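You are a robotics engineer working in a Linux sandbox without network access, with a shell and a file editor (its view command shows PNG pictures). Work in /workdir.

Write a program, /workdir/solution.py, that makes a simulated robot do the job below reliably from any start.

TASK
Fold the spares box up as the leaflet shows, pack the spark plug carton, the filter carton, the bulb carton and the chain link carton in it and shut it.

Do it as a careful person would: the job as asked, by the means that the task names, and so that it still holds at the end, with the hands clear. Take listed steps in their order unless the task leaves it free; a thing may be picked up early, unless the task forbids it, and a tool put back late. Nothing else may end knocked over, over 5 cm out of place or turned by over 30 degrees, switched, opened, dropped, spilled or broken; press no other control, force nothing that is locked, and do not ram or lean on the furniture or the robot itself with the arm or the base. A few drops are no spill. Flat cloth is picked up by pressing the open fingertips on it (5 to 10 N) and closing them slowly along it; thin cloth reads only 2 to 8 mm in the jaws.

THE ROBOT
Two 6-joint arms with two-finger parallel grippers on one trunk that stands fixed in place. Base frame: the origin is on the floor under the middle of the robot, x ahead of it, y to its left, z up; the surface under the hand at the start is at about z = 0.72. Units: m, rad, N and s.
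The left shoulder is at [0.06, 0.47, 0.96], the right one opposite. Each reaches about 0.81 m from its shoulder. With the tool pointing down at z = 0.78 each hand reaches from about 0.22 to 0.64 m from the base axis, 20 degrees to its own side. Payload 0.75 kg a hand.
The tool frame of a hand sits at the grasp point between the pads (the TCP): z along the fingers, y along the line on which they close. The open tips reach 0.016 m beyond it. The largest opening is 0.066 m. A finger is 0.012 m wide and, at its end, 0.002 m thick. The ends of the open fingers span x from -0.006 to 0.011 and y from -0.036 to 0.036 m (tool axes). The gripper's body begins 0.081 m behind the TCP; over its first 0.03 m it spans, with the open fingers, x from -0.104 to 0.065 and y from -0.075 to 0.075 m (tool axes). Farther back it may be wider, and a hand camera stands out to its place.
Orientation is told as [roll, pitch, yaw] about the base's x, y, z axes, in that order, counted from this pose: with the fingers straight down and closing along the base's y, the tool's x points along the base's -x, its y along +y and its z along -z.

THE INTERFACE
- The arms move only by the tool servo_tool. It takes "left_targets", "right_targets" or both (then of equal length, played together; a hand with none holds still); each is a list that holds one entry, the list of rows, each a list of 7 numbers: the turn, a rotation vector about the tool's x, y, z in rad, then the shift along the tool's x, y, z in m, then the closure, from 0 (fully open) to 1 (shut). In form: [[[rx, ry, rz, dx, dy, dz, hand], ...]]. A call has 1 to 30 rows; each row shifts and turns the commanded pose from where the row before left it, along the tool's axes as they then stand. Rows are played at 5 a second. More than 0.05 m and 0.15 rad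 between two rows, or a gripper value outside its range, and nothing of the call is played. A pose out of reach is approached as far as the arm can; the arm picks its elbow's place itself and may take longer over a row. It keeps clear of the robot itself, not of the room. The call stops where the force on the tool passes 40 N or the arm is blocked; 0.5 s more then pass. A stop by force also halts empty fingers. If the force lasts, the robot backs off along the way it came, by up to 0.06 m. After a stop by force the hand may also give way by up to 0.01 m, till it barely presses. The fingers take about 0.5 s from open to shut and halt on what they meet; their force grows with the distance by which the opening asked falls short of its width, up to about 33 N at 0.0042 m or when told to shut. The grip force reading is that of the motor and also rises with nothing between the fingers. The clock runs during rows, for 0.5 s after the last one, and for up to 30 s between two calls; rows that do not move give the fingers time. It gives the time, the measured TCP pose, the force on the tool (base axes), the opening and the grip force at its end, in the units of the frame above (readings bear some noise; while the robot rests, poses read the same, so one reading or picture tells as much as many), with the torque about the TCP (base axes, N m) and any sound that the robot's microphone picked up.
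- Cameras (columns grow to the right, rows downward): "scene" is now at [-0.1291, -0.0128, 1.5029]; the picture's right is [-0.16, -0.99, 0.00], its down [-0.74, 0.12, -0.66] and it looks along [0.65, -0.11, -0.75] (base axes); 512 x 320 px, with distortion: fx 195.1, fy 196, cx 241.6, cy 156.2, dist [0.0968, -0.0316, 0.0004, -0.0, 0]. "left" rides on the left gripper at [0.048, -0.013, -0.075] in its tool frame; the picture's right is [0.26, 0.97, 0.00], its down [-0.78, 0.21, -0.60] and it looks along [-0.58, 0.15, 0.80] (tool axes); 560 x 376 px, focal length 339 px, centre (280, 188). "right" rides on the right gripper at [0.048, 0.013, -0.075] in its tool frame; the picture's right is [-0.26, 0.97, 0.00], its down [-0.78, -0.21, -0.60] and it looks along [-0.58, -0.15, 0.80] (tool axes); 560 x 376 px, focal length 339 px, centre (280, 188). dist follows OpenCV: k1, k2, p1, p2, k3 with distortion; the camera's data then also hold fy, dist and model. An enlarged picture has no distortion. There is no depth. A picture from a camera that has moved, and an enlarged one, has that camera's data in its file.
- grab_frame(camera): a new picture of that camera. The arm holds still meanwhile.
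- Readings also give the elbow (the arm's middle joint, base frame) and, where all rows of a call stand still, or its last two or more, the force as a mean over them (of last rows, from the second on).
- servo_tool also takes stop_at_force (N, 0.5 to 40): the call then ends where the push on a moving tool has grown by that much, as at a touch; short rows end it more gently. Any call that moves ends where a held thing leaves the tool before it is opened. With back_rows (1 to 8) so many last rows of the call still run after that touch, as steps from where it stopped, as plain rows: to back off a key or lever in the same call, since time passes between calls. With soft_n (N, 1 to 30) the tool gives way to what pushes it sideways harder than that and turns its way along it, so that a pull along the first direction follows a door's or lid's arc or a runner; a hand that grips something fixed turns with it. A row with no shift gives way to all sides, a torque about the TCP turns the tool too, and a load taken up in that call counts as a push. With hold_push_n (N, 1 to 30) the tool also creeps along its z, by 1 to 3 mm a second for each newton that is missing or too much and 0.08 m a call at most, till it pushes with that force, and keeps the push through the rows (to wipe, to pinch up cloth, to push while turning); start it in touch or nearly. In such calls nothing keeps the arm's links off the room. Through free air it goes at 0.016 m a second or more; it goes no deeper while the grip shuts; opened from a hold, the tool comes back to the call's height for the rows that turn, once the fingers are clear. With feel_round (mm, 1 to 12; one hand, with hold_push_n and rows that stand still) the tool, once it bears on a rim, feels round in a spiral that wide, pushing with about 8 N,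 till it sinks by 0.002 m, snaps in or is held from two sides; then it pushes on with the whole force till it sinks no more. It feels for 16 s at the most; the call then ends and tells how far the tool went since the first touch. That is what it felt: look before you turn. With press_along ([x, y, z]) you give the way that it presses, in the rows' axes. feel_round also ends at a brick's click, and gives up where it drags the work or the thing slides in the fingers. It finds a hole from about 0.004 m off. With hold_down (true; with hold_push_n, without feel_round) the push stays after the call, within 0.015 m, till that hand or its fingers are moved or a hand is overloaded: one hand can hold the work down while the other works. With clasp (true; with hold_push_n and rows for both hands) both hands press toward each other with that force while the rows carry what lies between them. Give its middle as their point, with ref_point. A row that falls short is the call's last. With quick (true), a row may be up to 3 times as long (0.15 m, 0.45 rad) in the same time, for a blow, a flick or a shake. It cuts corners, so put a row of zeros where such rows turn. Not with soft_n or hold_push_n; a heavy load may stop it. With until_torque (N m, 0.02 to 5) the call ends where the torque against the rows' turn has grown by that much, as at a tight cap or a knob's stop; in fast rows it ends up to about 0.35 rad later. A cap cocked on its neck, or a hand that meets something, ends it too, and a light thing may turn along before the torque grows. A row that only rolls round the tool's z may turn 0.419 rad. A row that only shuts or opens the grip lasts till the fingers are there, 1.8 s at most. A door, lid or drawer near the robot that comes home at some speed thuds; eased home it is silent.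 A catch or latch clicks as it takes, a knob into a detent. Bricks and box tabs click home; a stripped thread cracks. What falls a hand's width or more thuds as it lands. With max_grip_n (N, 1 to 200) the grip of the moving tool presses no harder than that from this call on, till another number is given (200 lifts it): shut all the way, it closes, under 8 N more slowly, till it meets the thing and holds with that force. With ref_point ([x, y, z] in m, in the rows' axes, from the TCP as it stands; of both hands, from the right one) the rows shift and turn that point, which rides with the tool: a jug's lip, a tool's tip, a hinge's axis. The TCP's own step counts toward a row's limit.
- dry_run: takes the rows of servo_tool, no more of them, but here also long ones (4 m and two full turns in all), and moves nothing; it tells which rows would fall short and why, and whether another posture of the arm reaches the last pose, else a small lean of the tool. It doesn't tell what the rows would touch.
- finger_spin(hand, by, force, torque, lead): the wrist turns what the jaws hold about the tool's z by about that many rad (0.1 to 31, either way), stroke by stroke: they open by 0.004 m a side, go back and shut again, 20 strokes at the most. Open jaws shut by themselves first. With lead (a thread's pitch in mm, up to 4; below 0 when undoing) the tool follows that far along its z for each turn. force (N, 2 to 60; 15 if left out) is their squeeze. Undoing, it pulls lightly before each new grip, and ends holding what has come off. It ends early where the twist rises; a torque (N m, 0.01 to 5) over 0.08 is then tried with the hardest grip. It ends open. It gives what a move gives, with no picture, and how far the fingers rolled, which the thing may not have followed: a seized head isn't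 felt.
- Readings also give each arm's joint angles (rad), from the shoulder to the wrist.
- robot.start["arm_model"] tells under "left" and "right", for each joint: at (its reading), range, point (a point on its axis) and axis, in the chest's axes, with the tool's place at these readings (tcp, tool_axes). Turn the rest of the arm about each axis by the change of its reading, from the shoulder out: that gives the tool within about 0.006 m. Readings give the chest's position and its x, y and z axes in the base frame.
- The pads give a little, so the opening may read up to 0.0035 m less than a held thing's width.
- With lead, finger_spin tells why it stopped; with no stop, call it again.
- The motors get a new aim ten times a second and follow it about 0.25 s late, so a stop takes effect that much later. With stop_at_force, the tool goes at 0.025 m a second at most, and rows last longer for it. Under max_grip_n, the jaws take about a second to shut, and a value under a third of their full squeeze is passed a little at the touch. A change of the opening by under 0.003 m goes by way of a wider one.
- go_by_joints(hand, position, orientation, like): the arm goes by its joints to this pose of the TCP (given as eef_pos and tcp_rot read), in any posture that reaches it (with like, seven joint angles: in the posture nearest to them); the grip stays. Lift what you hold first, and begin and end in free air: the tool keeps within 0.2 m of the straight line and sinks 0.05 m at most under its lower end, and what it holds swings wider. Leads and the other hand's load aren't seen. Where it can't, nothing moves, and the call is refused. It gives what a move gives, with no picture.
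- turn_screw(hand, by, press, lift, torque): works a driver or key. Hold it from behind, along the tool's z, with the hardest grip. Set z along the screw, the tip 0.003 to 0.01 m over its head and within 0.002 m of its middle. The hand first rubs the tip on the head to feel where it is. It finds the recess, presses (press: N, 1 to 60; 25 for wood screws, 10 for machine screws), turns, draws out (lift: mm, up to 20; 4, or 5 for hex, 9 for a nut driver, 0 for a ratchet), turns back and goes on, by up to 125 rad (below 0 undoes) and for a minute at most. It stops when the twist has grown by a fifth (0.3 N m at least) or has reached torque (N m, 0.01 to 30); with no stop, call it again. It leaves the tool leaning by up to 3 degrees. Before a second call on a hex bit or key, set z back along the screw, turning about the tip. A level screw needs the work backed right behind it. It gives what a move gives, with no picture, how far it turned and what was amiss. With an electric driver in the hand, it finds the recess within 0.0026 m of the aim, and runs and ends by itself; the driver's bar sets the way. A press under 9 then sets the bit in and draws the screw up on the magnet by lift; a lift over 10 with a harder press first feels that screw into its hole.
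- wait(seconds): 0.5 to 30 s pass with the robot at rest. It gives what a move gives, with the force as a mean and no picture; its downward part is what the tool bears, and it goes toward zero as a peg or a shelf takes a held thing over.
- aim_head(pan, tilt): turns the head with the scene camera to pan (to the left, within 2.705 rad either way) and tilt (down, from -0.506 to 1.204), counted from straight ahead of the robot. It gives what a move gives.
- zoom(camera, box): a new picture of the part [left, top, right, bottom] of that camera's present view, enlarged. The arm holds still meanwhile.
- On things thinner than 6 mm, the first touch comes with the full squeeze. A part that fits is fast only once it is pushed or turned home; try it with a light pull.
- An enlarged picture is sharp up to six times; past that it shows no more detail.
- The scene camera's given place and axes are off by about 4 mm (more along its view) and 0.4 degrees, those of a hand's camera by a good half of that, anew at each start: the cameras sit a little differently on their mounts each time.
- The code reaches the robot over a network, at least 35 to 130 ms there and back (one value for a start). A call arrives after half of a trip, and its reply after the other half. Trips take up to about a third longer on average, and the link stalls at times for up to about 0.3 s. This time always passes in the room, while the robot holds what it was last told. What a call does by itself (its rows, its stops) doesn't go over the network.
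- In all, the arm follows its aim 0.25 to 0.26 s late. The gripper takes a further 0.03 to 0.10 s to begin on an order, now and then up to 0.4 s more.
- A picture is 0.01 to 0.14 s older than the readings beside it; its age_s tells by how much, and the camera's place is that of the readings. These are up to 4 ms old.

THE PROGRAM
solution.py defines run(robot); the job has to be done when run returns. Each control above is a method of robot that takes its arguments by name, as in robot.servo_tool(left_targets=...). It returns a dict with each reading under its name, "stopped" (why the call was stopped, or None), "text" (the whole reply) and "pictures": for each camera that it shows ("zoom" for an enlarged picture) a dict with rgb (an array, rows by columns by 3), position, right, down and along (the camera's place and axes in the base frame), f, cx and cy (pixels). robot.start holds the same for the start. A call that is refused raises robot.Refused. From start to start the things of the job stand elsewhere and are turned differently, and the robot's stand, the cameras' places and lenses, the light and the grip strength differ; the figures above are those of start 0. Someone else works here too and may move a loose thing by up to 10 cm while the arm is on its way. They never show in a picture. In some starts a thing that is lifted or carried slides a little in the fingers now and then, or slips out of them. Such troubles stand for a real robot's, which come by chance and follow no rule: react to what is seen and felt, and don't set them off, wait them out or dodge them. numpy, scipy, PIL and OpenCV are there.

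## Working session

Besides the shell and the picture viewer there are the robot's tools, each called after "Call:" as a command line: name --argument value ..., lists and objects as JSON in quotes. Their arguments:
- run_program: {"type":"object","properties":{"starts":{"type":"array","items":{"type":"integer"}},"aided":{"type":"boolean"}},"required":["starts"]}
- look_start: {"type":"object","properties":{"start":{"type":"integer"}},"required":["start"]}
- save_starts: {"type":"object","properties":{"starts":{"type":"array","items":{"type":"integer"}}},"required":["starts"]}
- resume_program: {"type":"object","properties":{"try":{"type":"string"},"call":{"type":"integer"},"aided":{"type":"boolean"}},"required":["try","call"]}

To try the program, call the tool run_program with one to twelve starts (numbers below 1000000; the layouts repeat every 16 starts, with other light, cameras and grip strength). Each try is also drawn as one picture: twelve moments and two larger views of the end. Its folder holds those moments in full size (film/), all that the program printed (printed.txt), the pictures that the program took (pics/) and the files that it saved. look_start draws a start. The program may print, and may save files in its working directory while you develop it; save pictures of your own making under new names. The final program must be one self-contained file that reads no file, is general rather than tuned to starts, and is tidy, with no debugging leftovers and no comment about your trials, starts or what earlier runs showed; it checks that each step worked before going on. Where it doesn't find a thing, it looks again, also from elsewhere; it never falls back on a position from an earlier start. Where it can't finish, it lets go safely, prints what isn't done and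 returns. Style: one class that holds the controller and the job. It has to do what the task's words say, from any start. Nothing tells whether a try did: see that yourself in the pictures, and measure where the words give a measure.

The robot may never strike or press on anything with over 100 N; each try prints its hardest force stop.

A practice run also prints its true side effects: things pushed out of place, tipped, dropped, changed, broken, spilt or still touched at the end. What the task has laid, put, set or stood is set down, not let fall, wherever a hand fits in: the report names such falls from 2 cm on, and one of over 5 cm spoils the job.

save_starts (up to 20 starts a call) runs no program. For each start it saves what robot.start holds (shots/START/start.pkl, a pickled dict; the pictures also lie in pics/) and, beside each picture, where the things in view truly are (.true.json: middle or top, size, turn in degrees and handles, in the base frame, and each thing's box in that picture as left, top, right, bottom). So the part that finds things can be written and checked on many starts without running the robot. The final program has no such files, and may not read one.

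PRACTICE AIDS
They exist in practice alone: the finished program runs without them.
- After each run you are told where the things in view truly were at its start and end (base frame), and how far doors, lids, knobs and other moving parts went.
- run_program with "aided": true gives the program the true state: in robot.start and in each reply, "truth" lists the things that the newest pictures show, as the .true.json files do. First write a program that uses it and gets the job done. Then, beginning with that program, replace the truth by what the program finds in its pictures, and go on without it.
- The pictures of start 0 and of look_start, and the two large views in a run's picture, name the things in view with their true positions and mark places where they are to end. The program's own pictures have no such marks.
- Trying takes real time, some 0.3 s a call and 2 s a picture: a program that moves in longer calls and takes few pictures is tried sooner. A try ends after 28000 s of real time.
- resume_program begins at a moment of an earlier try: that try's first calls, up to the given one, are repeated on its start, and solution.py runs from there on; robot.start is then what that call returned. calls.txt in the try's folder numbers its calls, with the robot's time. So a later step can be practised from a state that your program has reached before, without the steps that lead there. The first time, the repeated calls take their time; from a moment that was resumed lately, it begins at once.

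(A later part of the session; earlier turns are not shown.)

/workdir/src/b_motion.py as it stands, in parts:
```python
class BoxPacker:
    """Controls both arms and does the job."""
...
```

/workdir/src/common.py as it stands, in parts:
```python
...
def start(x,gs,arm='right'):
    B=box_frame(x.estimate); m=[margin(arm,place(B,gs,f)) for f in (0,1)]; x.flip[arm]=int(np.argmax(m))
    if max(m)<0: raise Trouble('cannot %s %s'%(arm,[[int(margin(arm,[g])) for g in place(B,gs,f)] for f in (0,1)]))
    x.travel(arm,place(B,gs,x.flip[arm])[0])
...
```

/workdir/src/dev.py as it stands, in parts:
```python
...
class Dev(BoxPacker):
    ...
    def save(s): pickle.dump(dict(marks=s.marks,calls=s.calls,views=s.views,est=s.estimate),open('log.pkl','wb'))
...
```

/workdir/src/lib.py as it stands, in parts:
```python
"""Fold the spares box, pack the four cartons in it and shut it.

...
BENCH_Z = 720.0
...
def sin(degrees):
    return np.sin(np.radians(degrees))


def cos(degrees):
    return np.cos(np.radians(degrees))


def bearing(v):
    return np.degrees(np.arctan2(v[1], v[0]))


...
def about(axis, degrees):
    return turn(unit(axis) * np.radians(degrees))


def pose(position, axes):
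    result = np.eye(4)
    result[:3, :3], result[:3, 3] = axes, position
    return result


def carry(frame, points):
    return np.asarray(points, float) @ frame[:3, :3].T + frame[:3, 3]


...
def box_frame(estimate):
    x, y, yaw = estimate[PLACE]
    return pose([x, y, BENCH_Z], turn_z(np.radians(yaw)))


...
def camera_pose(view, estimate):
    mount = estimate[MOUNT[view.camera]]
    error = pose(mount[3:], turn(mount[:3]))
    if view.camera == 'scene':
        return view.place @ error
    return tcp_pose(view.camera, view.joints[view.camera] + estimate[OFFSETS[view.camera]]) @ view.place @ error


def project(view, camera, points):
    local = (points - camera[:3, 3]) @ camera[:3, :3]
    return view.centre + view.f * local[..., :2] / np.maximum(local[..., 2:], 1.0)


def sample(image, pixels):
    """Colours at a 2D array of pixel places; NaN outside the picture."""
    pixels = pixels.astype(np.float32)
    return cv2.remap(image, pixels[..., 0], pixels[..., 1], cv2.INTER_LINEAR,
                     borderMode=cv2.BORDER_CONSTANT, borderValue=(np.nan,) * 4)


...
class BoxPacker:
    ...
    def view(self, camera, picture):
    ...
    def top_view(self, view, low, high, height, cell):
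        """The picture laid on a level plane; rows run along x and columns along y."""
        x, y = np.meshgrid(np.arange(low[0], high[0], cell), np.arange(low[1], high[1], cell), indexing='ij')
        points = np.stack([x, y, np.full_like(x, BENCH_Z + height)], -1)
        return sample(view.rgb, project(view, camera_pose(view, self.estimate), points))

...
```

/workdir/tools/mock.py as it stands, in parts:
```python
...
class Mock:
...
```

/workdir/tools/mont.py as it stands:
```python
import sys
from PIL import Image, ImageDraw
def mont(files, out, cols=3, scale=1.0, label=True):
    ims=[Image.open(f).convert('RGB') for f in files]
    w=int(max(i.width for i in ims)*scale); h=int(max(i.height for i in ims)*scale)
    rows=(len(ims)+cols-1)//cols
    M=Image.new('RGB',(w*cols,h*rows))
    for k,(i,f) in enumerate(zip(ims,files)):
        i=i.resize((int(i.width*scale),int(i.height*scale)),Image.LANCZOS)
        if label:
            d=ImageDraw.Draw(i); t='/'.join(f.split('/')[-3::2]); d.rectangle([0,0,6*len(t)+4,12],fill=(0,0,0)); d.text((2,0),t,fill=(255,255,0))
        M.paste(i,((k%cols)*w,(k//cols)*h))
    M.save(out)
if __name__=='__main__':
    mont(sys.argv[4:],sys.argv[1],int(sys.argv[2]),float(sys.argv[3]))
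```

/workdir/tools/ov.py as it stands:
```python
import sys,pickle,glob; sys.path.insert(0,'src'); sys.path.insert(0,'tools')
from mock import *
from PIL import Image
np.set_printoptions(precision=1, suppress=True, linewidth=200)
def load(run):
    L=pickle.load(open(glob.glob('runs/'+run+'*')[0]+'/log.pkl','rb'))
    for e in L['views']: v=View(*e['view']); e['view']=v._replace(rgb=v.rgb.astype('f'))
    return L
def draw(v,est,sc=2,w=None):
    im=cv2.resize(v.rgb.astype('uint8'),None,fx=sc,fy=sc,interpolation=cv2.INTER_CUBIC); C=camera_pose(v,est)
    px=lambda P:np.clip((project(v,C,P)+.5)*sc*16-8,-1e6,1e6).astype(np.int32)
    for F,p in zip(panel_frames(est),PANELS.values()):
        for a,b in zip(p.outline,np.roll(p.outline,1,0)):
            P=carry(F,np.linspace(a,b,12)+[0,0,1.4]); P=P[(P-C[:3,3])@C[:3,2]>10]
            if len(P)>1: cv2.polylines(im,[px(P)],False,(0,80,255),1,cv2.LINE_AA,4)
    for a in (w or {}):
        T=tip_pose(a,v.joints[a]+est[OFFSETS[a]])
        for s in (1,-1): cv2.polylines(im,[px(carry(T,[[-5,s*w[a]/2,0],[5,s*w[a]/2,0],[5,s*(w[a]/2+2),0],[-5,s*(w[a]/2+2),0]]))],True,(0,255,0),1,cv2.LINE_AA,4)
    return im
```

View /workdir/tmp/m.png

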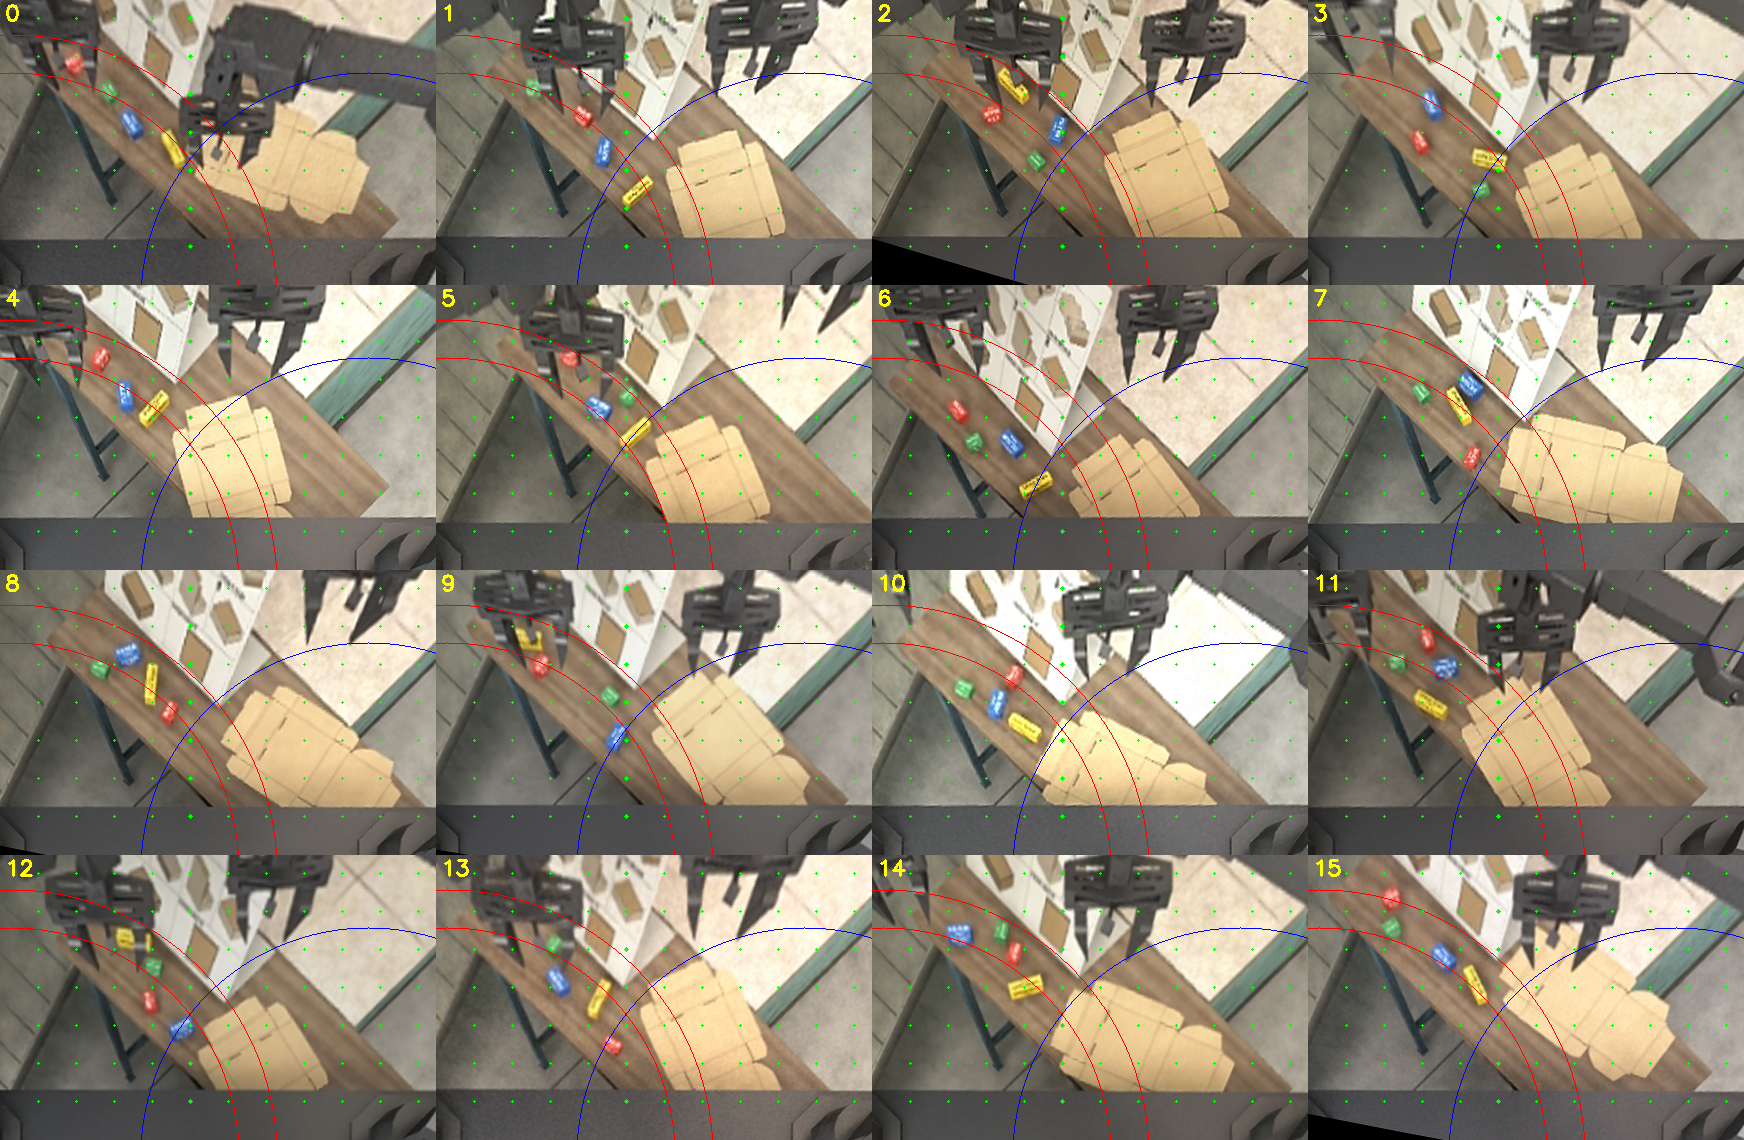

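Call:
save_starts --starts '[16,17,18,19,20,21,22,23,24,25,26,27,28,29,30,31]'

```text
shots/16: start.pkl, pics/000_scene.true.json, pics/000_right.true.json, pics/000_left.true.json
shots/17: start.pkl, pics/000_scene.true.json, pics/000_right.true.json, pics/000_left.true.json
shots/18: start.pkl, pics/000_scene.true.json, pics/000_right.true.json, pics/000_left.true.json
shots/19: start.pkl, pics/000_scene.true.json, pics/000_right.true.json, pics/000_left.true.json
shots/20: start.pkl, pics/000_scene.true.json, pics/000_right.true.json, pics/000_left.true.json
shots/21: start.pkl, pics/000_scene.true.json, pics/000_right.true.json, pics/000_left.true.json
shots/22: start.pkl, pics/000_scene.true.json, pics/000_right.true.json, pics/000_left.true.json
shots/23: start.pkl, pics/000_scene.true.json, pics/000_right.true.json, pics/000_left.true.json
shots/24: start.pkl, pics/000_scene.true.json, pics/000_right.true.json, pics/000_left.true.json
shots/25: start.pkl, pics/000_scene.true.json, pics/000_right.true.json, pics/000_left.true.json
shots/26: start.pkl, pics/000_scene.true.json, pics/000_right.true.json, pics/000_left.true.json
shots/27: start.pkl, pics/000_scene.true.json, pics/000_right.true.json, pics/000_left.true.json
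shots/28: start.pkl, pics/000_scene.true.json, pics/000_right.true.json, pics/000_left.true.json
shots/29: start.pkl, pics/000_scene.true.json, pics/000_right.true.json, pics/000_left.true.json
shots/30: start.pkl, pics/000_scene.true.json, pics/000_right.true.json, pics/000_left.true.json
shots/31: start.pkl, pics/000_scene.true.json, pics/000_right.true.json, pics/000_left.true.json
```

```bash
cd /workdir && python tools/mont.py tmp/m.png 4 0.7 shots/{1,2,5,9,12,13,7,10}/pics/000_left.png
```

```text
(no output)
```

View /workdir/tmp/m.png

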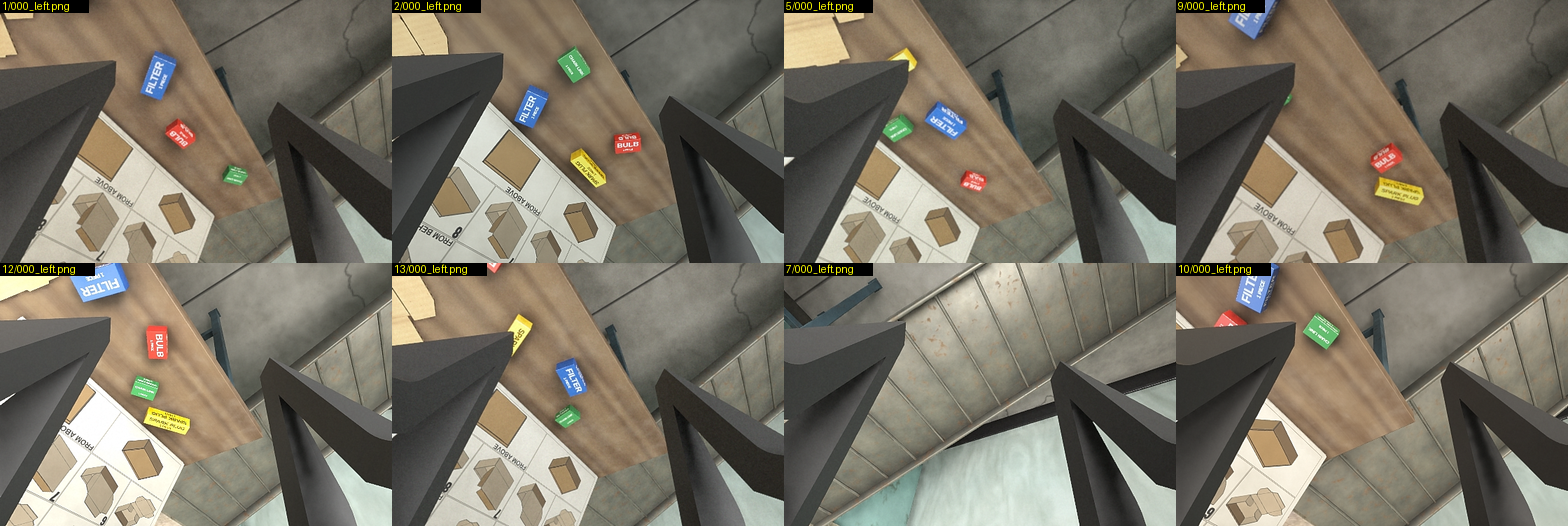

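```bash
cd /workdir && cat > tools/sv.py <<'E'
"""start pictures as undistorted Views, with truth"""
import sys; sys.path.insert(0,'tools')
from ov import *
def startview(n):
    m=Mock(n); b=BoxPacker(m); c=dict(m.start['pictures']['scene'])
    K=np.array([[c['f'],0,c['cx']-.5],[0,c['fy'],c['cy']-.5],[0,0,1]]); K2=np.array([[400,0,279.5],[0,400,149.5],[0,0,1.]])
    mx,my=cv2.initUndistortRectifyMap(K,np.array(c['dist']),None,K2,(512,320),cv2.CV_32FC1)
    c.update(rgb=cv2.remap(c['rgb'],mx,my,cv2.INTER_CUBIC),f=400,cx=280,cy=150)
    return m,b,b.view('scene',c)
E
cat > tmp/a.py <<'E'
import sys; sys.path.insert(0,'tools')
from sv import *
out=[]
for n in range(32):
    m,b,v=startview(n); t=m.tr['spares box']; B=box_frame(np.r_[1000*np.array(t['centre'][:2]),t['yaw']])
    top=np.nan_to_num(b.top_view(v,[200,-650],[1000,550],0,4))
    L=np.log(top+8); 
    card=np.median(sample(v.rgb,project(v,v.place,carry(B,np.random.uniform(-60,60,(1,99,3))*[1,1,0])))[0],0)
    print(n,card.round(),'plate',np.median(top[:10,100:200],(0,1)).round(),'floor',np.median(top[20:35,230:260],(0,1)).round(), [int(1000*x) for x in t['centre'][:2]],t['yaw'])
    if n in (0,10,12,22,27,30):
        out.append(np.hstack([top[::-1,::-1],np.repeat(np.clip((L[...,0]-L[...,1])*600+60,0,255)[::-1,::-1,None],3,2),np.repeat(np.clip((L[...,0]-L[...,2])*350+50,0,255)[::-1,::-1,None],3,2)]))
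Image.fromarray(np.hstack([np.vstack(out[:3]),np.vstack(out[3:])]).astype('uint8')).save('tmp/m.png')
E
python tmp/a.py
```

```text
0 [225. 200. 150.] plate [82. 77. 71.] floor [112. 109. 100.] [462, -184] 158.0
1 [236. 207. 155.] plate [85. 84. 81.] floor [108. 107.  98.] [324, -259] 108.0
2 [231. 196. 140.] plate [74. 71. 64.] floor [79. 76. 66.] [372, -270] 114.0
3 [209. 178. 130.] plate [84. 80. 76.] floor [114. 111. 100.] [290, -215] 115.0
4 [252. 232. 179.] plate [92. 89. 88.] floor [137. 135. 125.] [362, -111] 105.0
5 [243. 206. 149.] plate [89. 86. 83.] floor [103. 101.  89.] [322, -216] 113.0
6 [192. 160. 116.] plate [79. 76. 75.] floor [111. 108.  98.] [265, -197] 127.0
7 [248. 224. 169.] plate [87. 86. 86.] floor [112. 113. 104.] [363, -183] 166.0
8 [239. 205. 152.] plate [78. 77. 70.] floor [101.  99.  91.] [368, -262] 147.0
9 [237. 214. 166.] plate [77. 76. 76.] floor [119. 117. 109.] [398, -249] 130.0
10 [252. 220. 164.] plate [94. 94. 93.] floor [147. 146. 133.] [308, -108] 153.0
11 [226. 194. 144.] plate [81. 77. 74.] floor [105. 101.  92.] [389, -78] 121.0
12 [180. 153. 112.] plate [71. 70. 69.] floor [84. 84. 77.] [289, -202] 122.0
13 [254. 222. 167.] plate [91. 85. 82.] floor [132. 124. 113.] [377, -202] 115.0
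14 [236. 202. 147.] plate [79. 76. 73.] floor [113. 110.  99.] [360, -146] 157.0
15 [253. 226. 177.] plate [85. 81. 82.] floor [128. 123. 117.] [487, -185] 144.0
16 [254. 237. 182.] plate [92. 88. 85.] floor [138. 133. 121.] [462, -184] 158.0
17 [240. 207. 152.] plate [83. 82. 80.] floor [104. 103.  94.] [324, -259] 108.0
18 [231. 206. 152.] plate [82. 79. 75.] floor [92. 92. 83.] [372, -270] 114.0
19 [206. 173. 125.] plate [79. 76. 72.] floor [101.  98.  88.] [290, -215] 115.0
20 [238. 200. 143.] plate [85. 78. 72.] floor [127. 119. 105.] [362, -111] 105.0
21 [238. 211. 157.] plate [89. 89. 87.] floor [95. 95. 88.] [322, -216] 113.0
22 [210. 170. 118.] plate [96. 86. 75.] floor [114. 107.  93.] [266, -197] 127.0
23 [231. 197. 144.] plate [77. 75. 74.] floor [98. 96. 86.] [363, -183] 166.0
24 [241. 203. 148.] plate [80. 77. 73.] floor [100.  96.  87.] [368, -262] 147.0
25 [232. 195. 143.] plate [80. 73. 69.] floor [113. 104.  92.] [398, -249] 130.0
26 [189. 160. 117.] plate [73. 69. 66.] floor [102.  99.  90.] [308, -108] 153.0
27 [226. 197. 144.] plate [85. 81. 74.] floor [114. 110.  98.] [389, -78] 121.0
28 [208. 183. 137.] plate [82. 83. 84.] floor [89. 92. 86.] [289, -202] 122.0
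29 [254. 223. 166.] plate [95. 88. 84.] floor [132. 125. 113.] [377, -202] 115.0
30 [234. 195. 140.] plate [82. 76. 72.] floor [117. 109.  97.] [360, -146] 157.0
31 [255. 233. 173.] plate [86. 85. 82.] floor [128. 124. 110.] [487, -185] 144.0
```

View /workdir/tmp/m.png

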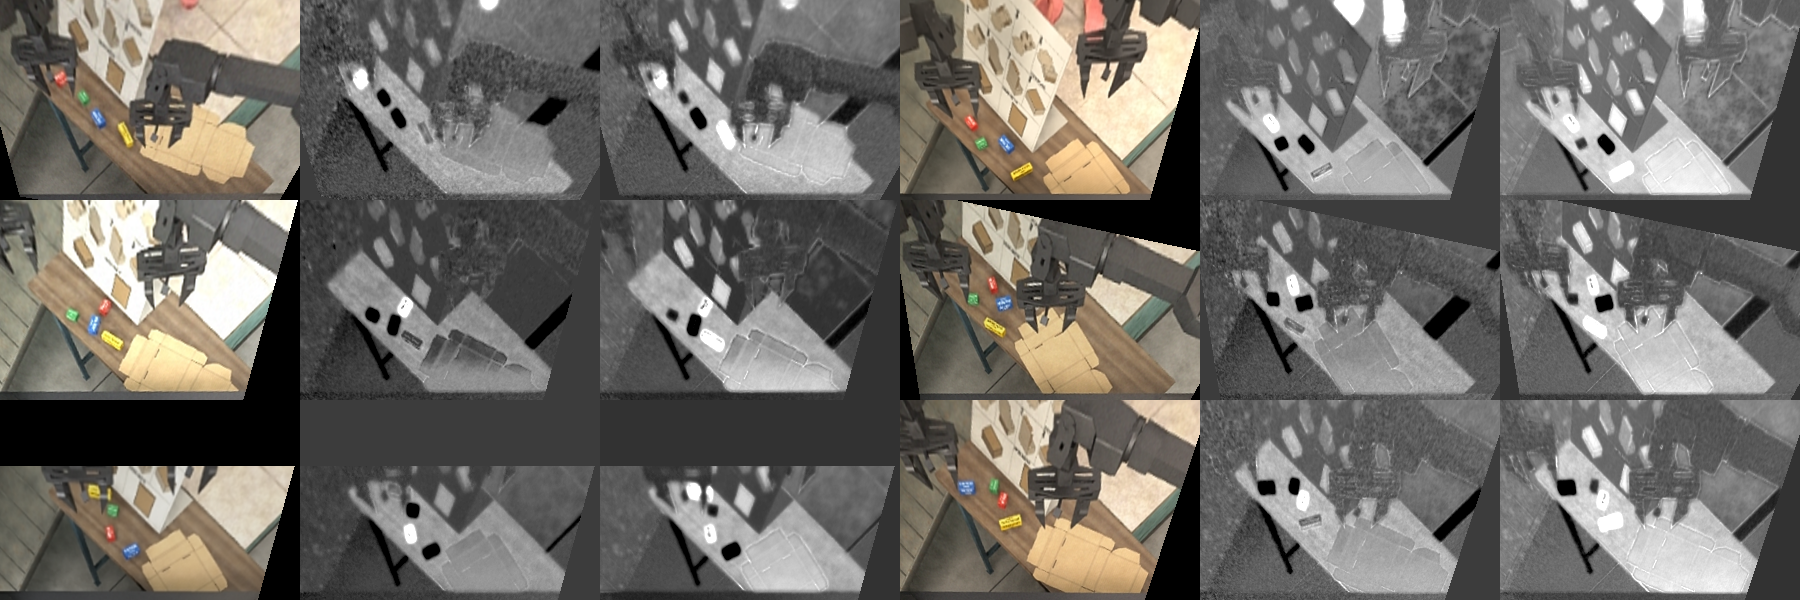

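```bash
cd /workdir && python - <<'E'
import pickle,numpy as np
for n in range(0,32,2):
    s=pickle.load(open(f'shots/{n}/start.pkl','rb')); c=s['pictures']['scene']
    print(n,[s[k] for k in s if 'head' in k],np.round(c['position'],3),round(c['f']),round(c['cx']),round(c['cy']),s['chest position'],np.round(s['left_eef_pos'],2),np.round(s['right_eef_pos'],2))
print([k for k in s])
E
```

```text
0 [[-0.162, 0.85]] [-0.129 -0.013  1.503] 195 242 156 [-0.0002, 0.0, 0.96] [0.42 0.21 0.95] [ 0.28 -0.07  0.95]
2 [[-0.26, 0.777]] [-0.127 -0.021  1.509] 254 242 156 [-0.0, -0.0, 0.9601] [0.35 0.07 0.99] [ 0.37 -0.2   0.97]
4 [[0.061, 0.979]] [-0.135  0.004  1.493] 246 242 156 [0.0002, 0.0, 0.96] [0.35 0.23 0.98] [ 0.34 -0.1   1.02]
6 [[0.148, 1.105]] [-0.144  0.009  1.485] 221 242 156 [0.0, -0.0001, 0.9599] [0.38 0.18 0.98] [ 0.38 -0.16  0.95]
8 [[-0.171, 0.763]] [-0.125 -0.014  1.51 ] 218 242 156 [-0.0, 0.0001, 0.96] [0.42 0.76 0.99] [ 0.36 -0.22  1.04]
10 [[0.082, 0.89]] [-0.13   0.006  1.5  ] 198 242 156 [-0.0001, -0.0001, 0.96] [0.45 0.32 0.98] [ 0.34 -0.07  0.99]
12 [[0.0, 1.077]] [-0.142 -0.     1.487] 193 242 156 [-0.0, 0.0001, 0.9601] [0.33 0.13 0.99] [ 0.39 -0.14  0.97]
14 [[-0.236, 1.07]] [-0.143 -0.015  1.487] 241 242 156 [0.0, -0.0, 0.9601] [0.45 0.3  0.95] [ 0.34 -0.07  0.99]
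16 [[0.204, 0.911]] [-0.133  0.015  1.498] 199 242 156 [0.0, -0.0001, 0.9602] [0.3  0.74 0.99] [ 0.34 -0.09  0.98]
18 [[-0.154, 1.047]] [-0.14  -0.01   1.488] 232 242 156 [0.0001, -0.0001, 0.9601] [0.34 0.08 1.04] [ 0.37 -0.19  0.95]
20 [[0.136, 0.948]] [-0.134  0.01   1.495] 197 242 156 [-0.0001, -0.0001, 0.96] [0.32 0.16 1.04] [ 0.28 -0.06  0.92]
22 [[0.045, 0.944]] [-0.133  0.003  1.496] 243 242 156 [-0.0001, -0.0001, 0.9602] [0.36 0.21 0.95] [ 0.39 -0.16  0.98]
24 [[-0.23, 0.798]] [-0.128 -0.019  1.507] 235 242 156 [-0.0001, 0.0001, 0.9601] [0.32 0.15 1.05] [ 0.41 -0.21  1.  ]
26 [[-0.148, 0.876]] [-0.13  -0.012  1.501] 216 242 156 [0.0001, 0.0001, 0.96] [0.41 0.28 0.99] [ 0.4  -0.11  0.95]
28 [[-0.038, 1.159]] [-0.148 -0.002  1.481] 196 242 156 [0.0, -0.0, 0.9599] [0.34 0.1  1.04] [ 0.38 -0.17  0.98]
30 [[0.054, 0.824]] [-0.127  0.004  1.505] 265 242 156 [0.0001, -0.0001, 0.9601] [0.4  0.26 0.98] [ 0.28 -0.05  1.  ]
['stopped', 'text', 't', 'left_eef_pos', 'left_tcp_rot', 'left_ft_force', 'left_moment', 'left_opening', 'left_gripper_force', 'left_joint angles', 'left_elbow', 'right_eef_pos', 'right_tcp_rot', 'right_ft_force', 'right_moment', 'right_opening', 'right_gripper_force', 'right_joint angles', 'right_elbow', 'chest position', 'chest axes', 'head pan, tilt', 'pictures', 'arm_model']
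```

```bash
cd /workdir && cat > tools/sv.py <<'E'
"""start pictures as undistorted Views, with truth"""
import sys; sys.path.insert(0,'tools')
from ov import *
def startview(n):
    m=Mock(n); b=BoxPacker(m); c=dict(m.start['pictures']['scene'])
    K=np.array([[c['f'],0,c['cx']-.5],[0,c['fy'],c['cy']-.5],[0,0,1]]); K2=np.array([[300,0,399.5],[0,300,249.5],[0,0,1.]])
    mx,my=cv2.initUndistortRectifyMap(K,np.array(c['dist']),None,K2,(800,500),cv2.CV_32FC1)
    c.update(rgb=cv2.remap(c['rgb'],mx,my,cv2.INTER_CUBIC),f=300,cx=400,cy=250)
    return m,b,b.view('scene',c)
E
cat > tmp/a.py <<'E'
import sys; sys.path.insert(0,'tools')
from sv import *
def largest(mask):
    count,labels,stats,_=cv2.connectedComponentsWithStats(mask.astype(np.uint8))
    return labels==1+np.argmax(stats[1:,4]) if count>1 else mask
def room(b,view):
    low,cell=np.array([0,-800.]),4
    top=np.nan_to_num(b.top_view(view,low,[1000,600],0,cell))
    xy=low+cell*np.moveaxis(np.indices(top.shape[:2]),0,-1)
    warmth=cv2.GaussianBlur(np.log((top[...,0]+8)/(top[...,2]+8)),(0,0),1)
    near=np.linalg.norm(xy-b.estimate[:2],axis=-1); card=np.median(top[near<90][:,1])
    wood,grey=np.percentile(warmth[(near<400)&(top[...,1]<.75*card)&(top[...,1]>0)],[85,15])
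    warm=largest(cv2.morphologyEx((warmth>(wood+grey)/2).astype(np.uint8),cv2.MORPH_OPEN,np.ones((5,5))))
    gx,gy=np.gradient(cv2.GaussianBlur(warm.astype(np.float32),(0,0),3))
    yaw=np.degrees(np.angle(((gx+1j*gy)**4)[xy[...,0]>300].sum()))/4%90
    uv=xy@about([0,0,1],yaw)[:2,:2]; lo,hi=np.percentile(uv[warm],[.3,99.7],0)
    bright=~warm&(top[...,1]>.7*card)
    sheet=uv[largest(bright&((uv>lo+20)&(uv<hi-20)).all(-1))]
    bins=np.round(sheet[:,0]/8); foot=np.array([sheet[bins==k][sheet[bins==k,1].argmax()] for k in np.unique(bins)])
    line=cv2.fitLine(foot.astype(np.float32),cv2.DIST_WELSCH,0,.01,.01).ravel(); along=line[:2]*np.sign(line[0]); across=np.array([-along[1],along[0]])
    end=((sheet-line[2:])@along)[(sheet-line[2:])@across>-20].min()
    mid=about([0,0,1],yaw)[:2,:2]@(line[2:]+(end+210-4)*along-(96-3)*across)
    pale=uv[largest(bright&(uv[...,1]<lo[1]-15)&(uv[...,1]>lo[1]-150)&(top[...,0]>=top[...,1])&(top[...,1]>.9*card))]
    return top,warm,yaw,lo,hi,mid,yaw+bearing(along),np.percentile(pale[:,0],1)
out=[]; R={}
for n in range(32):
    m,b,v=startview(n); t=m.tr['spares box']; b.estimate[:3]=np.r_[1000*np.array(t['centre'][:2]),t['yaw']]
    top,warm,yaw,lo,hi,mid,ly,pu=room(b,v); t=m.tr.get('box leaflet')
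    print(n,'%.1f'%yaw,lo,hi-lo,'pale %.0f'%(hi[0]-pu),'leaf',mid,'%.1f'%(ly-yaw),(np.r_[mid-1000*np.array(t['centre'][:2]),ly-t['yaw']-180] if t else ''))
    im=top.astype('uint8').copy(); im[warm,0]=255; Rm=about([0,0,1],yaw)[:2,:2]; px=lambda P:((np.array(P)-[0,-800])/4)[:,::-1].astype(np.int32)
    cv2.polylines(im,[px(np.array([lo,[lo[0],hi[1]],hi,[hi[0],lo[1]]])@Rm.T),px(np.array([[pu,lo[1]],[pu,lo[1]-200]])@Rm.T),px(mid+np.array([[1,1],[1,-1],[-1,-1],[-1,1]])*[210,96]@about([0,0,1],ly)[:2,:2].T)],True,(0,0,255)); out.append(im[::-1,::-1])
Image.fromarray(np.vstack([np.hstack(out[i:i+4]) for i in range(0,16,4)])).save('tmp/m.png')
E
python tmp/a.py
```

```text
0 45.5 [-191.  -639.5] [955.6 458.6] pale 250 leaf [782.5 110.4] -1.5 [ 3.5 22.4 -0.1]
1 45.4 [-239.1 -595.5] [969.6 403.7] pale 721 leaf [736. -86.] -40.3 [  41.  -116.   -43.9]
2 43.9 [-220.6 -605.1] [958.5 422.5] pale 707 leaf [734.4 -66.9] -28.0 
3 43.7 [-167.1 -535.6] [913.3 415.6] pale 717 leaf [669.4  53.9] 1.3 [-6.6  0.9  0. ]
4 44.7 [-136.1 -601.6] [892.5 413.6] pale 575 leaf [799.1 134.4] 4.0 
5 44.5 [-272.1 -638.9] [1006.8  412.1] pale 707 leaf [762.2 -70. ] -21.3 [ 16.2 -52.  -21.8]
6 45.0 [-118.6 -619.3] [868.1 531.8] pale 1083 leaf [619.1  97.3] -3.0 [ 6.1  7.3 -0. ]
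7 44.9 [-230.7 -594.1] [958.2 406.1] pale 706 leaf [703.4  11.9] 0.1 
8 44.5 [-235.5 -609.2] [981.7 419.4] pale 721 leaf [703.4   3.9] 0.5 
9 44.6 [-213.9 -591.7] [1001.5  408.3] pale 358 leaf [776.5  31.8] -16.6 
10 45.6 [-183.2 -552.1] [966.7 404.7] pale 244 leaf [709.4  77.9] -0.6 
11 43.9 [-173.4 -587.9] [1008.9  421.3] pale 698 leaf [793.2 106.5] 1.3 
12 43.4 [-210.  -586.6] [901.7 421.4] pale 693 leaf [685.2 -30.4] -10.6 [  9.2 -12.4 -12.2]
13 43.7 [-166.7 -556.6] [962.  426.7] pale 706 leaf [734.4  38.1] -19.1 
14 44.1 [-225.5 -598.3] [1003.1  410.7] pale 709 leaf [740.1  38. ] 0.3 
15 45.0 [-189.8 -627.9] [1035.4  432.7] pale 724 leaf [787.4  83.9] -0.0 
16 44.3 [-185.7 -650.1] [1032.7  463.6] pale 719 leaf [782.   81.8] -0.9 
17 46.5 [-244.  -596.9] [969.3 405.2] pale 722 leaf [730.8 -43.4] -29.6 [ 35.8 -73.4 -32.1]
18 45.5 [-245.6 -606.4] [969.6 416.7] pale 359 leaf [713.  -32.4] -17.2 
19 42.5 [-155.1 -547.2] [903.8 432.4] pale 702 leaf [678.3  48. ] 2.1 [ 2.3 -5.  -0.4]
20 46.7 [-156.6 -593.4] [870.2 408. ] pale 303 leaf [814.4  74.2] -24.5 
21 44.4 [-267.8 -644.8] [1005.9  417.5] pale 706 leaf [754.3 -80.9] -20.7 [  8.3 -62.9 -21.3]
22 43.0 [-120.  -489.4] [839.  423.3] pale 682 leaf [605.1  85.6] -1.7 [-7.9 -4.4 -0.7]
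23 42.6 [-195.6 -608.7] [942.5 444. ] pale 688 leaf [743.5  -6. ] -12.8 
24 43.8 [-222.4 -607.4] [948.1 424.4] pale 687 leaf [699.4   7.9] 1.2 
25 44.7 [-216.4 -591.1] [989.6 410.7] pale 490 leaf [794.9  23.7] -24.0 
26 45.0 [-181.2 -543.1] [967.4 404.4] pale 719 leaf [707.9  86.4] -0.5 
27 42.2 [-165.3 -587.7] [985.2 428.7] pale 674 leaf [851.4 163.9] 2.8 
28 44.3 [-219.3 -595. ] [919.6 416.5] pale 714 leaf [683.8 -36.3] -9.7 [  7.8 -18.3 -10.4]
29 42.8 [-159.8 -551. ] [955.3 436.7] pale 696 leaf [722.8  19.7] -19.8 
30 43.6 [-214.4 -595.5] [1009.4  418.7] pale 712 leaf [819.4 115.9] 1.4 
31 45.0 [-175.4 -619.4] [1026.8  429.8] pale 718 leaf [791.4  91.9] -0.0 
```

View /workdir/tmp/m.png

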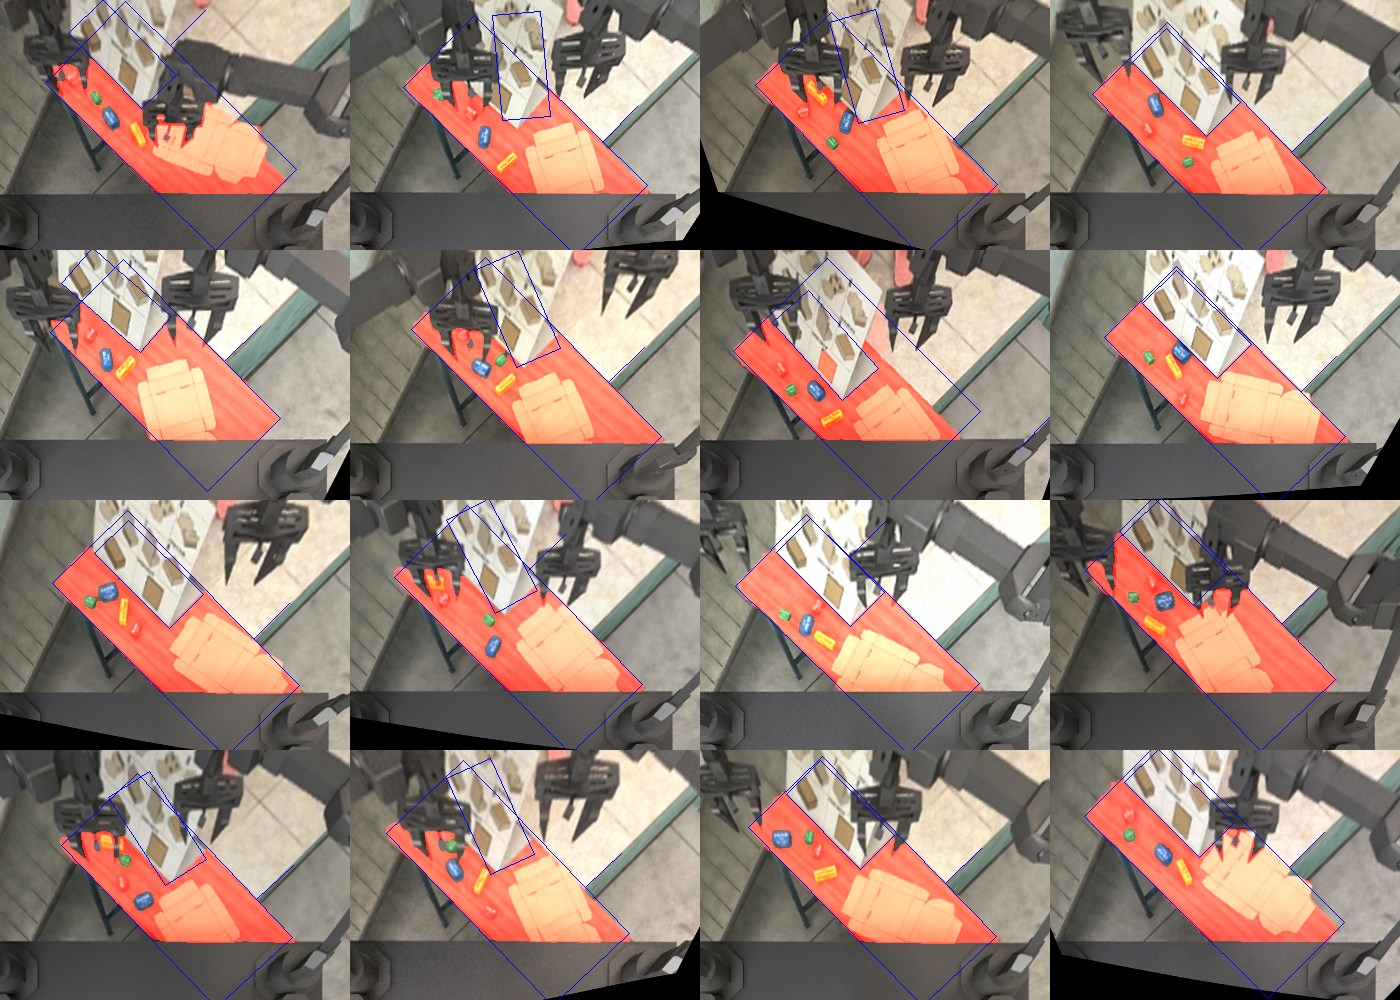

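```bash
cd /workdir && cat > tmp/a.py <<'E'
import sys; sys.path.insert(0,'tools')
from sv import *
def grid(*ranges): return np.stack(np.meshgrid(*ranges,indexing='ij'),-1).reshape(-1,len(ranges))
def frames_at(places):
    places=np.asarray(places,float); F=np.zeros(places.shape[:-1]+(4,4))+np.eye(4)
    c,s=cos(places[...,2]),sin(places[...,2])
    F[...,0,0],F[...,0,1],F[...,1,0],F[...,1,1]=c,-s,s,c; F[...,:2,3]=places[...,:2]; F[...,2,3]=BENCH_Z
    return F
def carry(F,P): return np.asarray(P,float)@np.swapaxes(F[...,:3,:3],-1,-2)+(F[...,None,:3,3] if F.ndim>2 else F[:3,3])
def search(score,guess,spans,count=8,rounds=3):
    spans=np.array(spans,float)
    for _ in range(rounds):
        places=guess+spans*grid(*[np.linspace(-1,1,2*count+1)]*len(spans)); s=score(places); guess=places[s.argmax()]; spans*=1.3/count; count=4
    return guess,s.max()
def find_rect(b,view,image,frame,half,guess,spans):
    sides=[(np.array(half)+d)*p for d in (-24,-12,-3,3,12,24) for t in np.linspace(-1,1,14) for p in ((t,1),(t,-1),(1,t),(-1,t))]
    P=carry(frame,np.c_[sides,np.zeros(len(sides))]); W=np.repeat([1,-1],len(P)//2)/len(P)*2; C=camera_pose(view,b.estimate)
    return search(lambda pl: np.nan_to_num(sample(image,project(view,C,carry(frames_at(pl),P))))@W,guess,spans,11)
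out=[]; R={}
for n in range(32):
    m,b,v=startview(n); t=m.tr['spares box']; b.estimate[:3]=np.r_[1000*np.array(t['centre'][:2]),t['yaw']]
    rgb=cv2.GaussianBlur(v.rgb,(0,0),.7)+8
    card=np.median(sample(rgb,project(v,v.place,carry(box_frame(b.estimate),grid(range(-80,81,20),range(-160,1,20),[0])))[None])[0],0)
    warmth=np.log(rgb[...,0]/rgb[...,2]); light=rgb[...,2]/card[2]
    t0=time.time()
    bench,s1=find_rect(b,v,np.clip(warmth,.1,.5)/.4,np.eye(4),(515,200),np.array([480,-70,45]),[200,200,25])
    white=(np.clip(light,.5,1.2)-np.clip(warmth,.1,.5)).astype('f')
    leaf,s2=find_rect(b,v,white,pose([0,48,132.5],about([1,0,0],110)),(210,141),np.r_[carry(frames_at(bench),[300,-80,0])[:2],bench[2]],[130,130,20])
    t=m.tr.get('box leaflet'); BF=frames_at(bench)
    strip=sample(light.astype('f'),project(v,v.place,carry(BF,grid(np.arange(-515,0,5),np.arange(-330,-229,20),[0]))).reshape(103,-1,2))
    pale=-515+5*np.argmax(np.median(strip,1)>1.1)
    print(n,bench,'%.2f'%s1,leaf,'%.2f'%s2,carry(np.linalg.inv(BF),[*leaf[:2],720]),(np.r_[leaf[:2]-1000*np.array(t['centre'][:2]),leaf[2]-t['yaw']-180] if t else ''),pale,(np.median(strip,1)[20:60:3]*100).astype(int))
    R[n]=bench,leaf
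    im=np.nan_to_num(b.top_view(v,[0,-800],[1000,600],0,4)).astype('uint8').copy(); px=lambda P:((np.array(P)[:,:2]-[0,-800])/4)[:,::-1].astype(np.int32); Q=np.array([[1,1,0],[1,-1,0],[-1,-1,0],[-1,1,0]])
    cv2.polylines(im,[px(carry(BF,Q*[515,200,0])),px(carry(frames_at(leaf),Q*[210,96,0])),px(carry(BF,[[pale,-200,0],[pale,-400,0]]))],True,(0,0,255)); out.append(im[::-1,::-1])
Image.fromarray(np.vstack([np.hstack(out[i:i+4]) for i in range(0,8,4)])).save('tmp/m.png'); pickle.dump(R,open('tmp/rooms.pkl','wb'))
E
python tmp/a.py
```

```text
0 [494.2 -43.5  45.5] 0.17 [757.7  90.7  46.9] 0.11 [280.4 -93.8   0. ] [-21.3   2.7   2.9] -515 [176 173 165 163 162 162 164 159 134 109 137 142 142 151]
1 [ 431.4 -124.5   45. ] 0.19 [735.5 -91.   25.2] 0.19 [ 238.8 -191.4    0. ] [  40.5 -121.   -23.8] -500 [107 107 108 109 106 103 101  99  98  98  95  92  57  84]
2 [540.5 -17.5  44.7] 0.19 [724.2  -9.8  58. ] 0.15 [ 136.  -123.9    0. ]  -350 [ 89  61  76  80  93 137 137 137 134 133 133 133 132 133]
3 [395.  -80.4  44.8] 0.21 [660.5  44.   45.2] 0.30 [276.1 -98.6   0. ] [-15.5  -9.    0.2] -205 [106 107 106 104 103  99  98  96  95  94  91  57  80  83]
4 [542.8 -17.5  45.2] 0.20 [789.8 122.   48.9] 0.29 [273.  -77.2   0. ]  -190 [93 90 88 87 87 86 83 45 67 73 74 73 75 83]
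5 [ 467.7 -151.    45. ] 0.21 [768.6 -84.8  30.3] 0.20 [ 259.6 -165.9    0. ] [ 22.6 -66.8 -14.7] -205 [105 106 107 105 103 100  98  96  93  94  91  54  78  79]
6 [369.  -43.4  45.2] 0.18 [592.7  74.   41.6] 0.29 [240.8 -76.2   0. ] [-20.3 -16.   -0.4] -445 [120 123 122 118 116 111 111 110 109 108 105  86  87  93]
7 [ 423.4 -132.5   45. ] 0.22 [693.3   0.7  45. ] 0.24 [285.1 -96.7   0. ]  -190 [ 99 100 102 102 102 100  95  95  92  92  92  90  84  63]
8 [ 441.7 -124.5   45.7] 0.20 [695.3  -4.8  45.5] 0.28 [262.7 -98.1   0. ]  -210 [104 105 105 105 100  98  97  96  97  96  92  48  82  80]
9 [475.6 -76.4  45. ] 0.19 [770.4 -19.2  40.6] 0.22 [ 248.9 -168.     0. ]  -200 [92 92 92 87 86 84 83 84 83 79 45 67 70 76]
10 [435.4 -58.2  45. ] 0.20 [706.6  75.1  45. ] 0.27 [286.1 -97.6   0. ]  -200 [107 106 106 103  98  98  97  97  98  95  63  82  86  90]
11 [500.1 -48.   44.8] 0.23 [769.5  82.8  45.2] 0.20 [283.4 -96.8   0. ]  -195 [103 102  98  95  94  93  93  91  87  39  76  79  77  84]
12 [ 312.4 -231.7   45. ] 0.15 [666.7 -20.9  44. ] 0.23 [ 399.6 -101.5    0. ] [-9.3 -2.9 -1. ] -500 [ 62  63  64 104 107 108 104 102 102 105 105 106 107 106]
13 [450.  -41.6  45.5] 0.19 [747.6  23.1  34.4] 0.23 [ 254.7 -166.9    0. ]  -215 [100  99  96  91  91  90  90  89  85  60  74  77  81 103]
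14 [ 459.9 -102.4   44.5] 0.24 [731.2  27.2  44.5] 0.32 [284.3 -97.7   0. ]  -190 [100 100  99  95  93  91  89  90  88  85  46  75  77  81]
15 [512.4 -49.9  44.8] 0.24 [780.2  75.5  44.6] 0.28 [278.5 -99.5   0. ]  -205 [95 90 87 85 85 87 85 80 44 72 74 74 75 79]
16 [512.4 -49.9  45.5] 0.22 [774.7  71.2  43.7] 0.31 [ 270.3 -102.1    0. ]  -205 [91 89 85 83 82 83 83 81 66 69 73 71 74 68]
17 [ 421.6 -124.5   45.5] 0.18 [720.6 -17.8  46.3] 0.19 [ 285.7 -138.4    0. ] [ 25.6 -47.8  -2.7] -195 [101 101 102 104 101  96  96  93  91  92  90  80  62  79]
18 [ 427.4 -126.6   45. ] 0.18 [691.9  -1.4  45.2] 0.23 [275.6 -98.5   0. ]  -200 [98 99 99 98 95 91 90 89 88 87 86 47 74 78]
19 [405.4 -84.2  45. ] 0.20 [659.6  28.2  44.4] 0.22 [ 259.3 -100.3    0. ] [-16.4 -24.8  -0.6] -510 [110 108 107 106 101 100  97  97  96  94  84  68  84  84]
20 [530.7 -11.5  45.7] 0.21 [796.1  77.9  34.2] 0.21 [ 249.2 -127.7    0. ]  -195 [98 93 92 90 90 91 88 51 67 75 77 78 81 88]
21 [ 471.6 -153.1   45.2] 0.18 [768.3 -79.1  32.3] 0.19 [ 261.5 -158.6    0. ] [ 22.3 -61.1 -12.7] -515 [109 111 112 111 107 104 103 101 101 100  94  64  90  90]
22 [332.5 -79.9  46. ] 0.18 [607.8  10.7  38.5] 0.22 [ 256.5 -135.     0. ] [ -5.2 -79.3  -3.5] -430 [110 115 120 122 122 118 117 113 111 108 107 107 106  99]
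23 [550.8 -11.5  45.2] 0.18 [854.3  28.3  34.3] 0.18 [ 241.9 -187.5    0. ]  -355 [ 95  50  85  88 135 144 146 145 140 140 142 143 141 139]
24 [ 403.4 -156.5   45.2] 0.21 [689.7  -5.2  44.6] 0.25 [309.  -96.8   0. ]  -155 [ 99  99 101 102 103 102 103 100  95  93  92  92  91  86]
25 [467.7 -80.4  45.2] 0.21 [727.8  40.9  44.5] 0.20 [269.2 -99.3   0. ]  -200 [97 98 97 92 90 88 88 88 85 73 58 75 74 80]
26 [429.4 -51.8  44.3] 0.22 [695.   71.5  45. ] 0.29 [276.3 -97.    0. ]  -515 [110 109 107 104 100 101 100  99  98  92  49  83  85  87]
27 [502.  -44.1  44.8] 0.20 [873.9 185.   44.1] 0.23 [425.4 -99.1   0. ]  -205 [95 91 88 86 86 86 84 79 43 72 76 75 81 77]
28 [ 401.4 -152.6   45.2] 0.16 [666.8 -24.7  44.5] 0.24 [277.8 -98.4   0. ] [-9.2 -6.7 -0.5] -480 [110 111 111 111 111 110 106 105 103 102 102 103  99  76]
29 [437.7 -49.8  45.2] 0.21 [729.4  12.4  39.6] 0.19 [ 249.5 -163.4    0. ]  -200 [98 96 94 90 91 89 88 87 82 65 63 74 73 81]
30 [469.6 -90.1  44.8] 0.24 [739.   36.9  44.2] 0.23 [280.7 -99.5   0. ]  -200 [101 101 100  96  93  91  90  91  89  85  50  71  73  78]
31 [514.4 -45.9  44.5] 0.25 [780.6  81.1  44.9] 0.29 [278.9 -96.    0. ]  -195 [96 95 90 89 87 87 88 86 58 63 73 75 75 81]
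```

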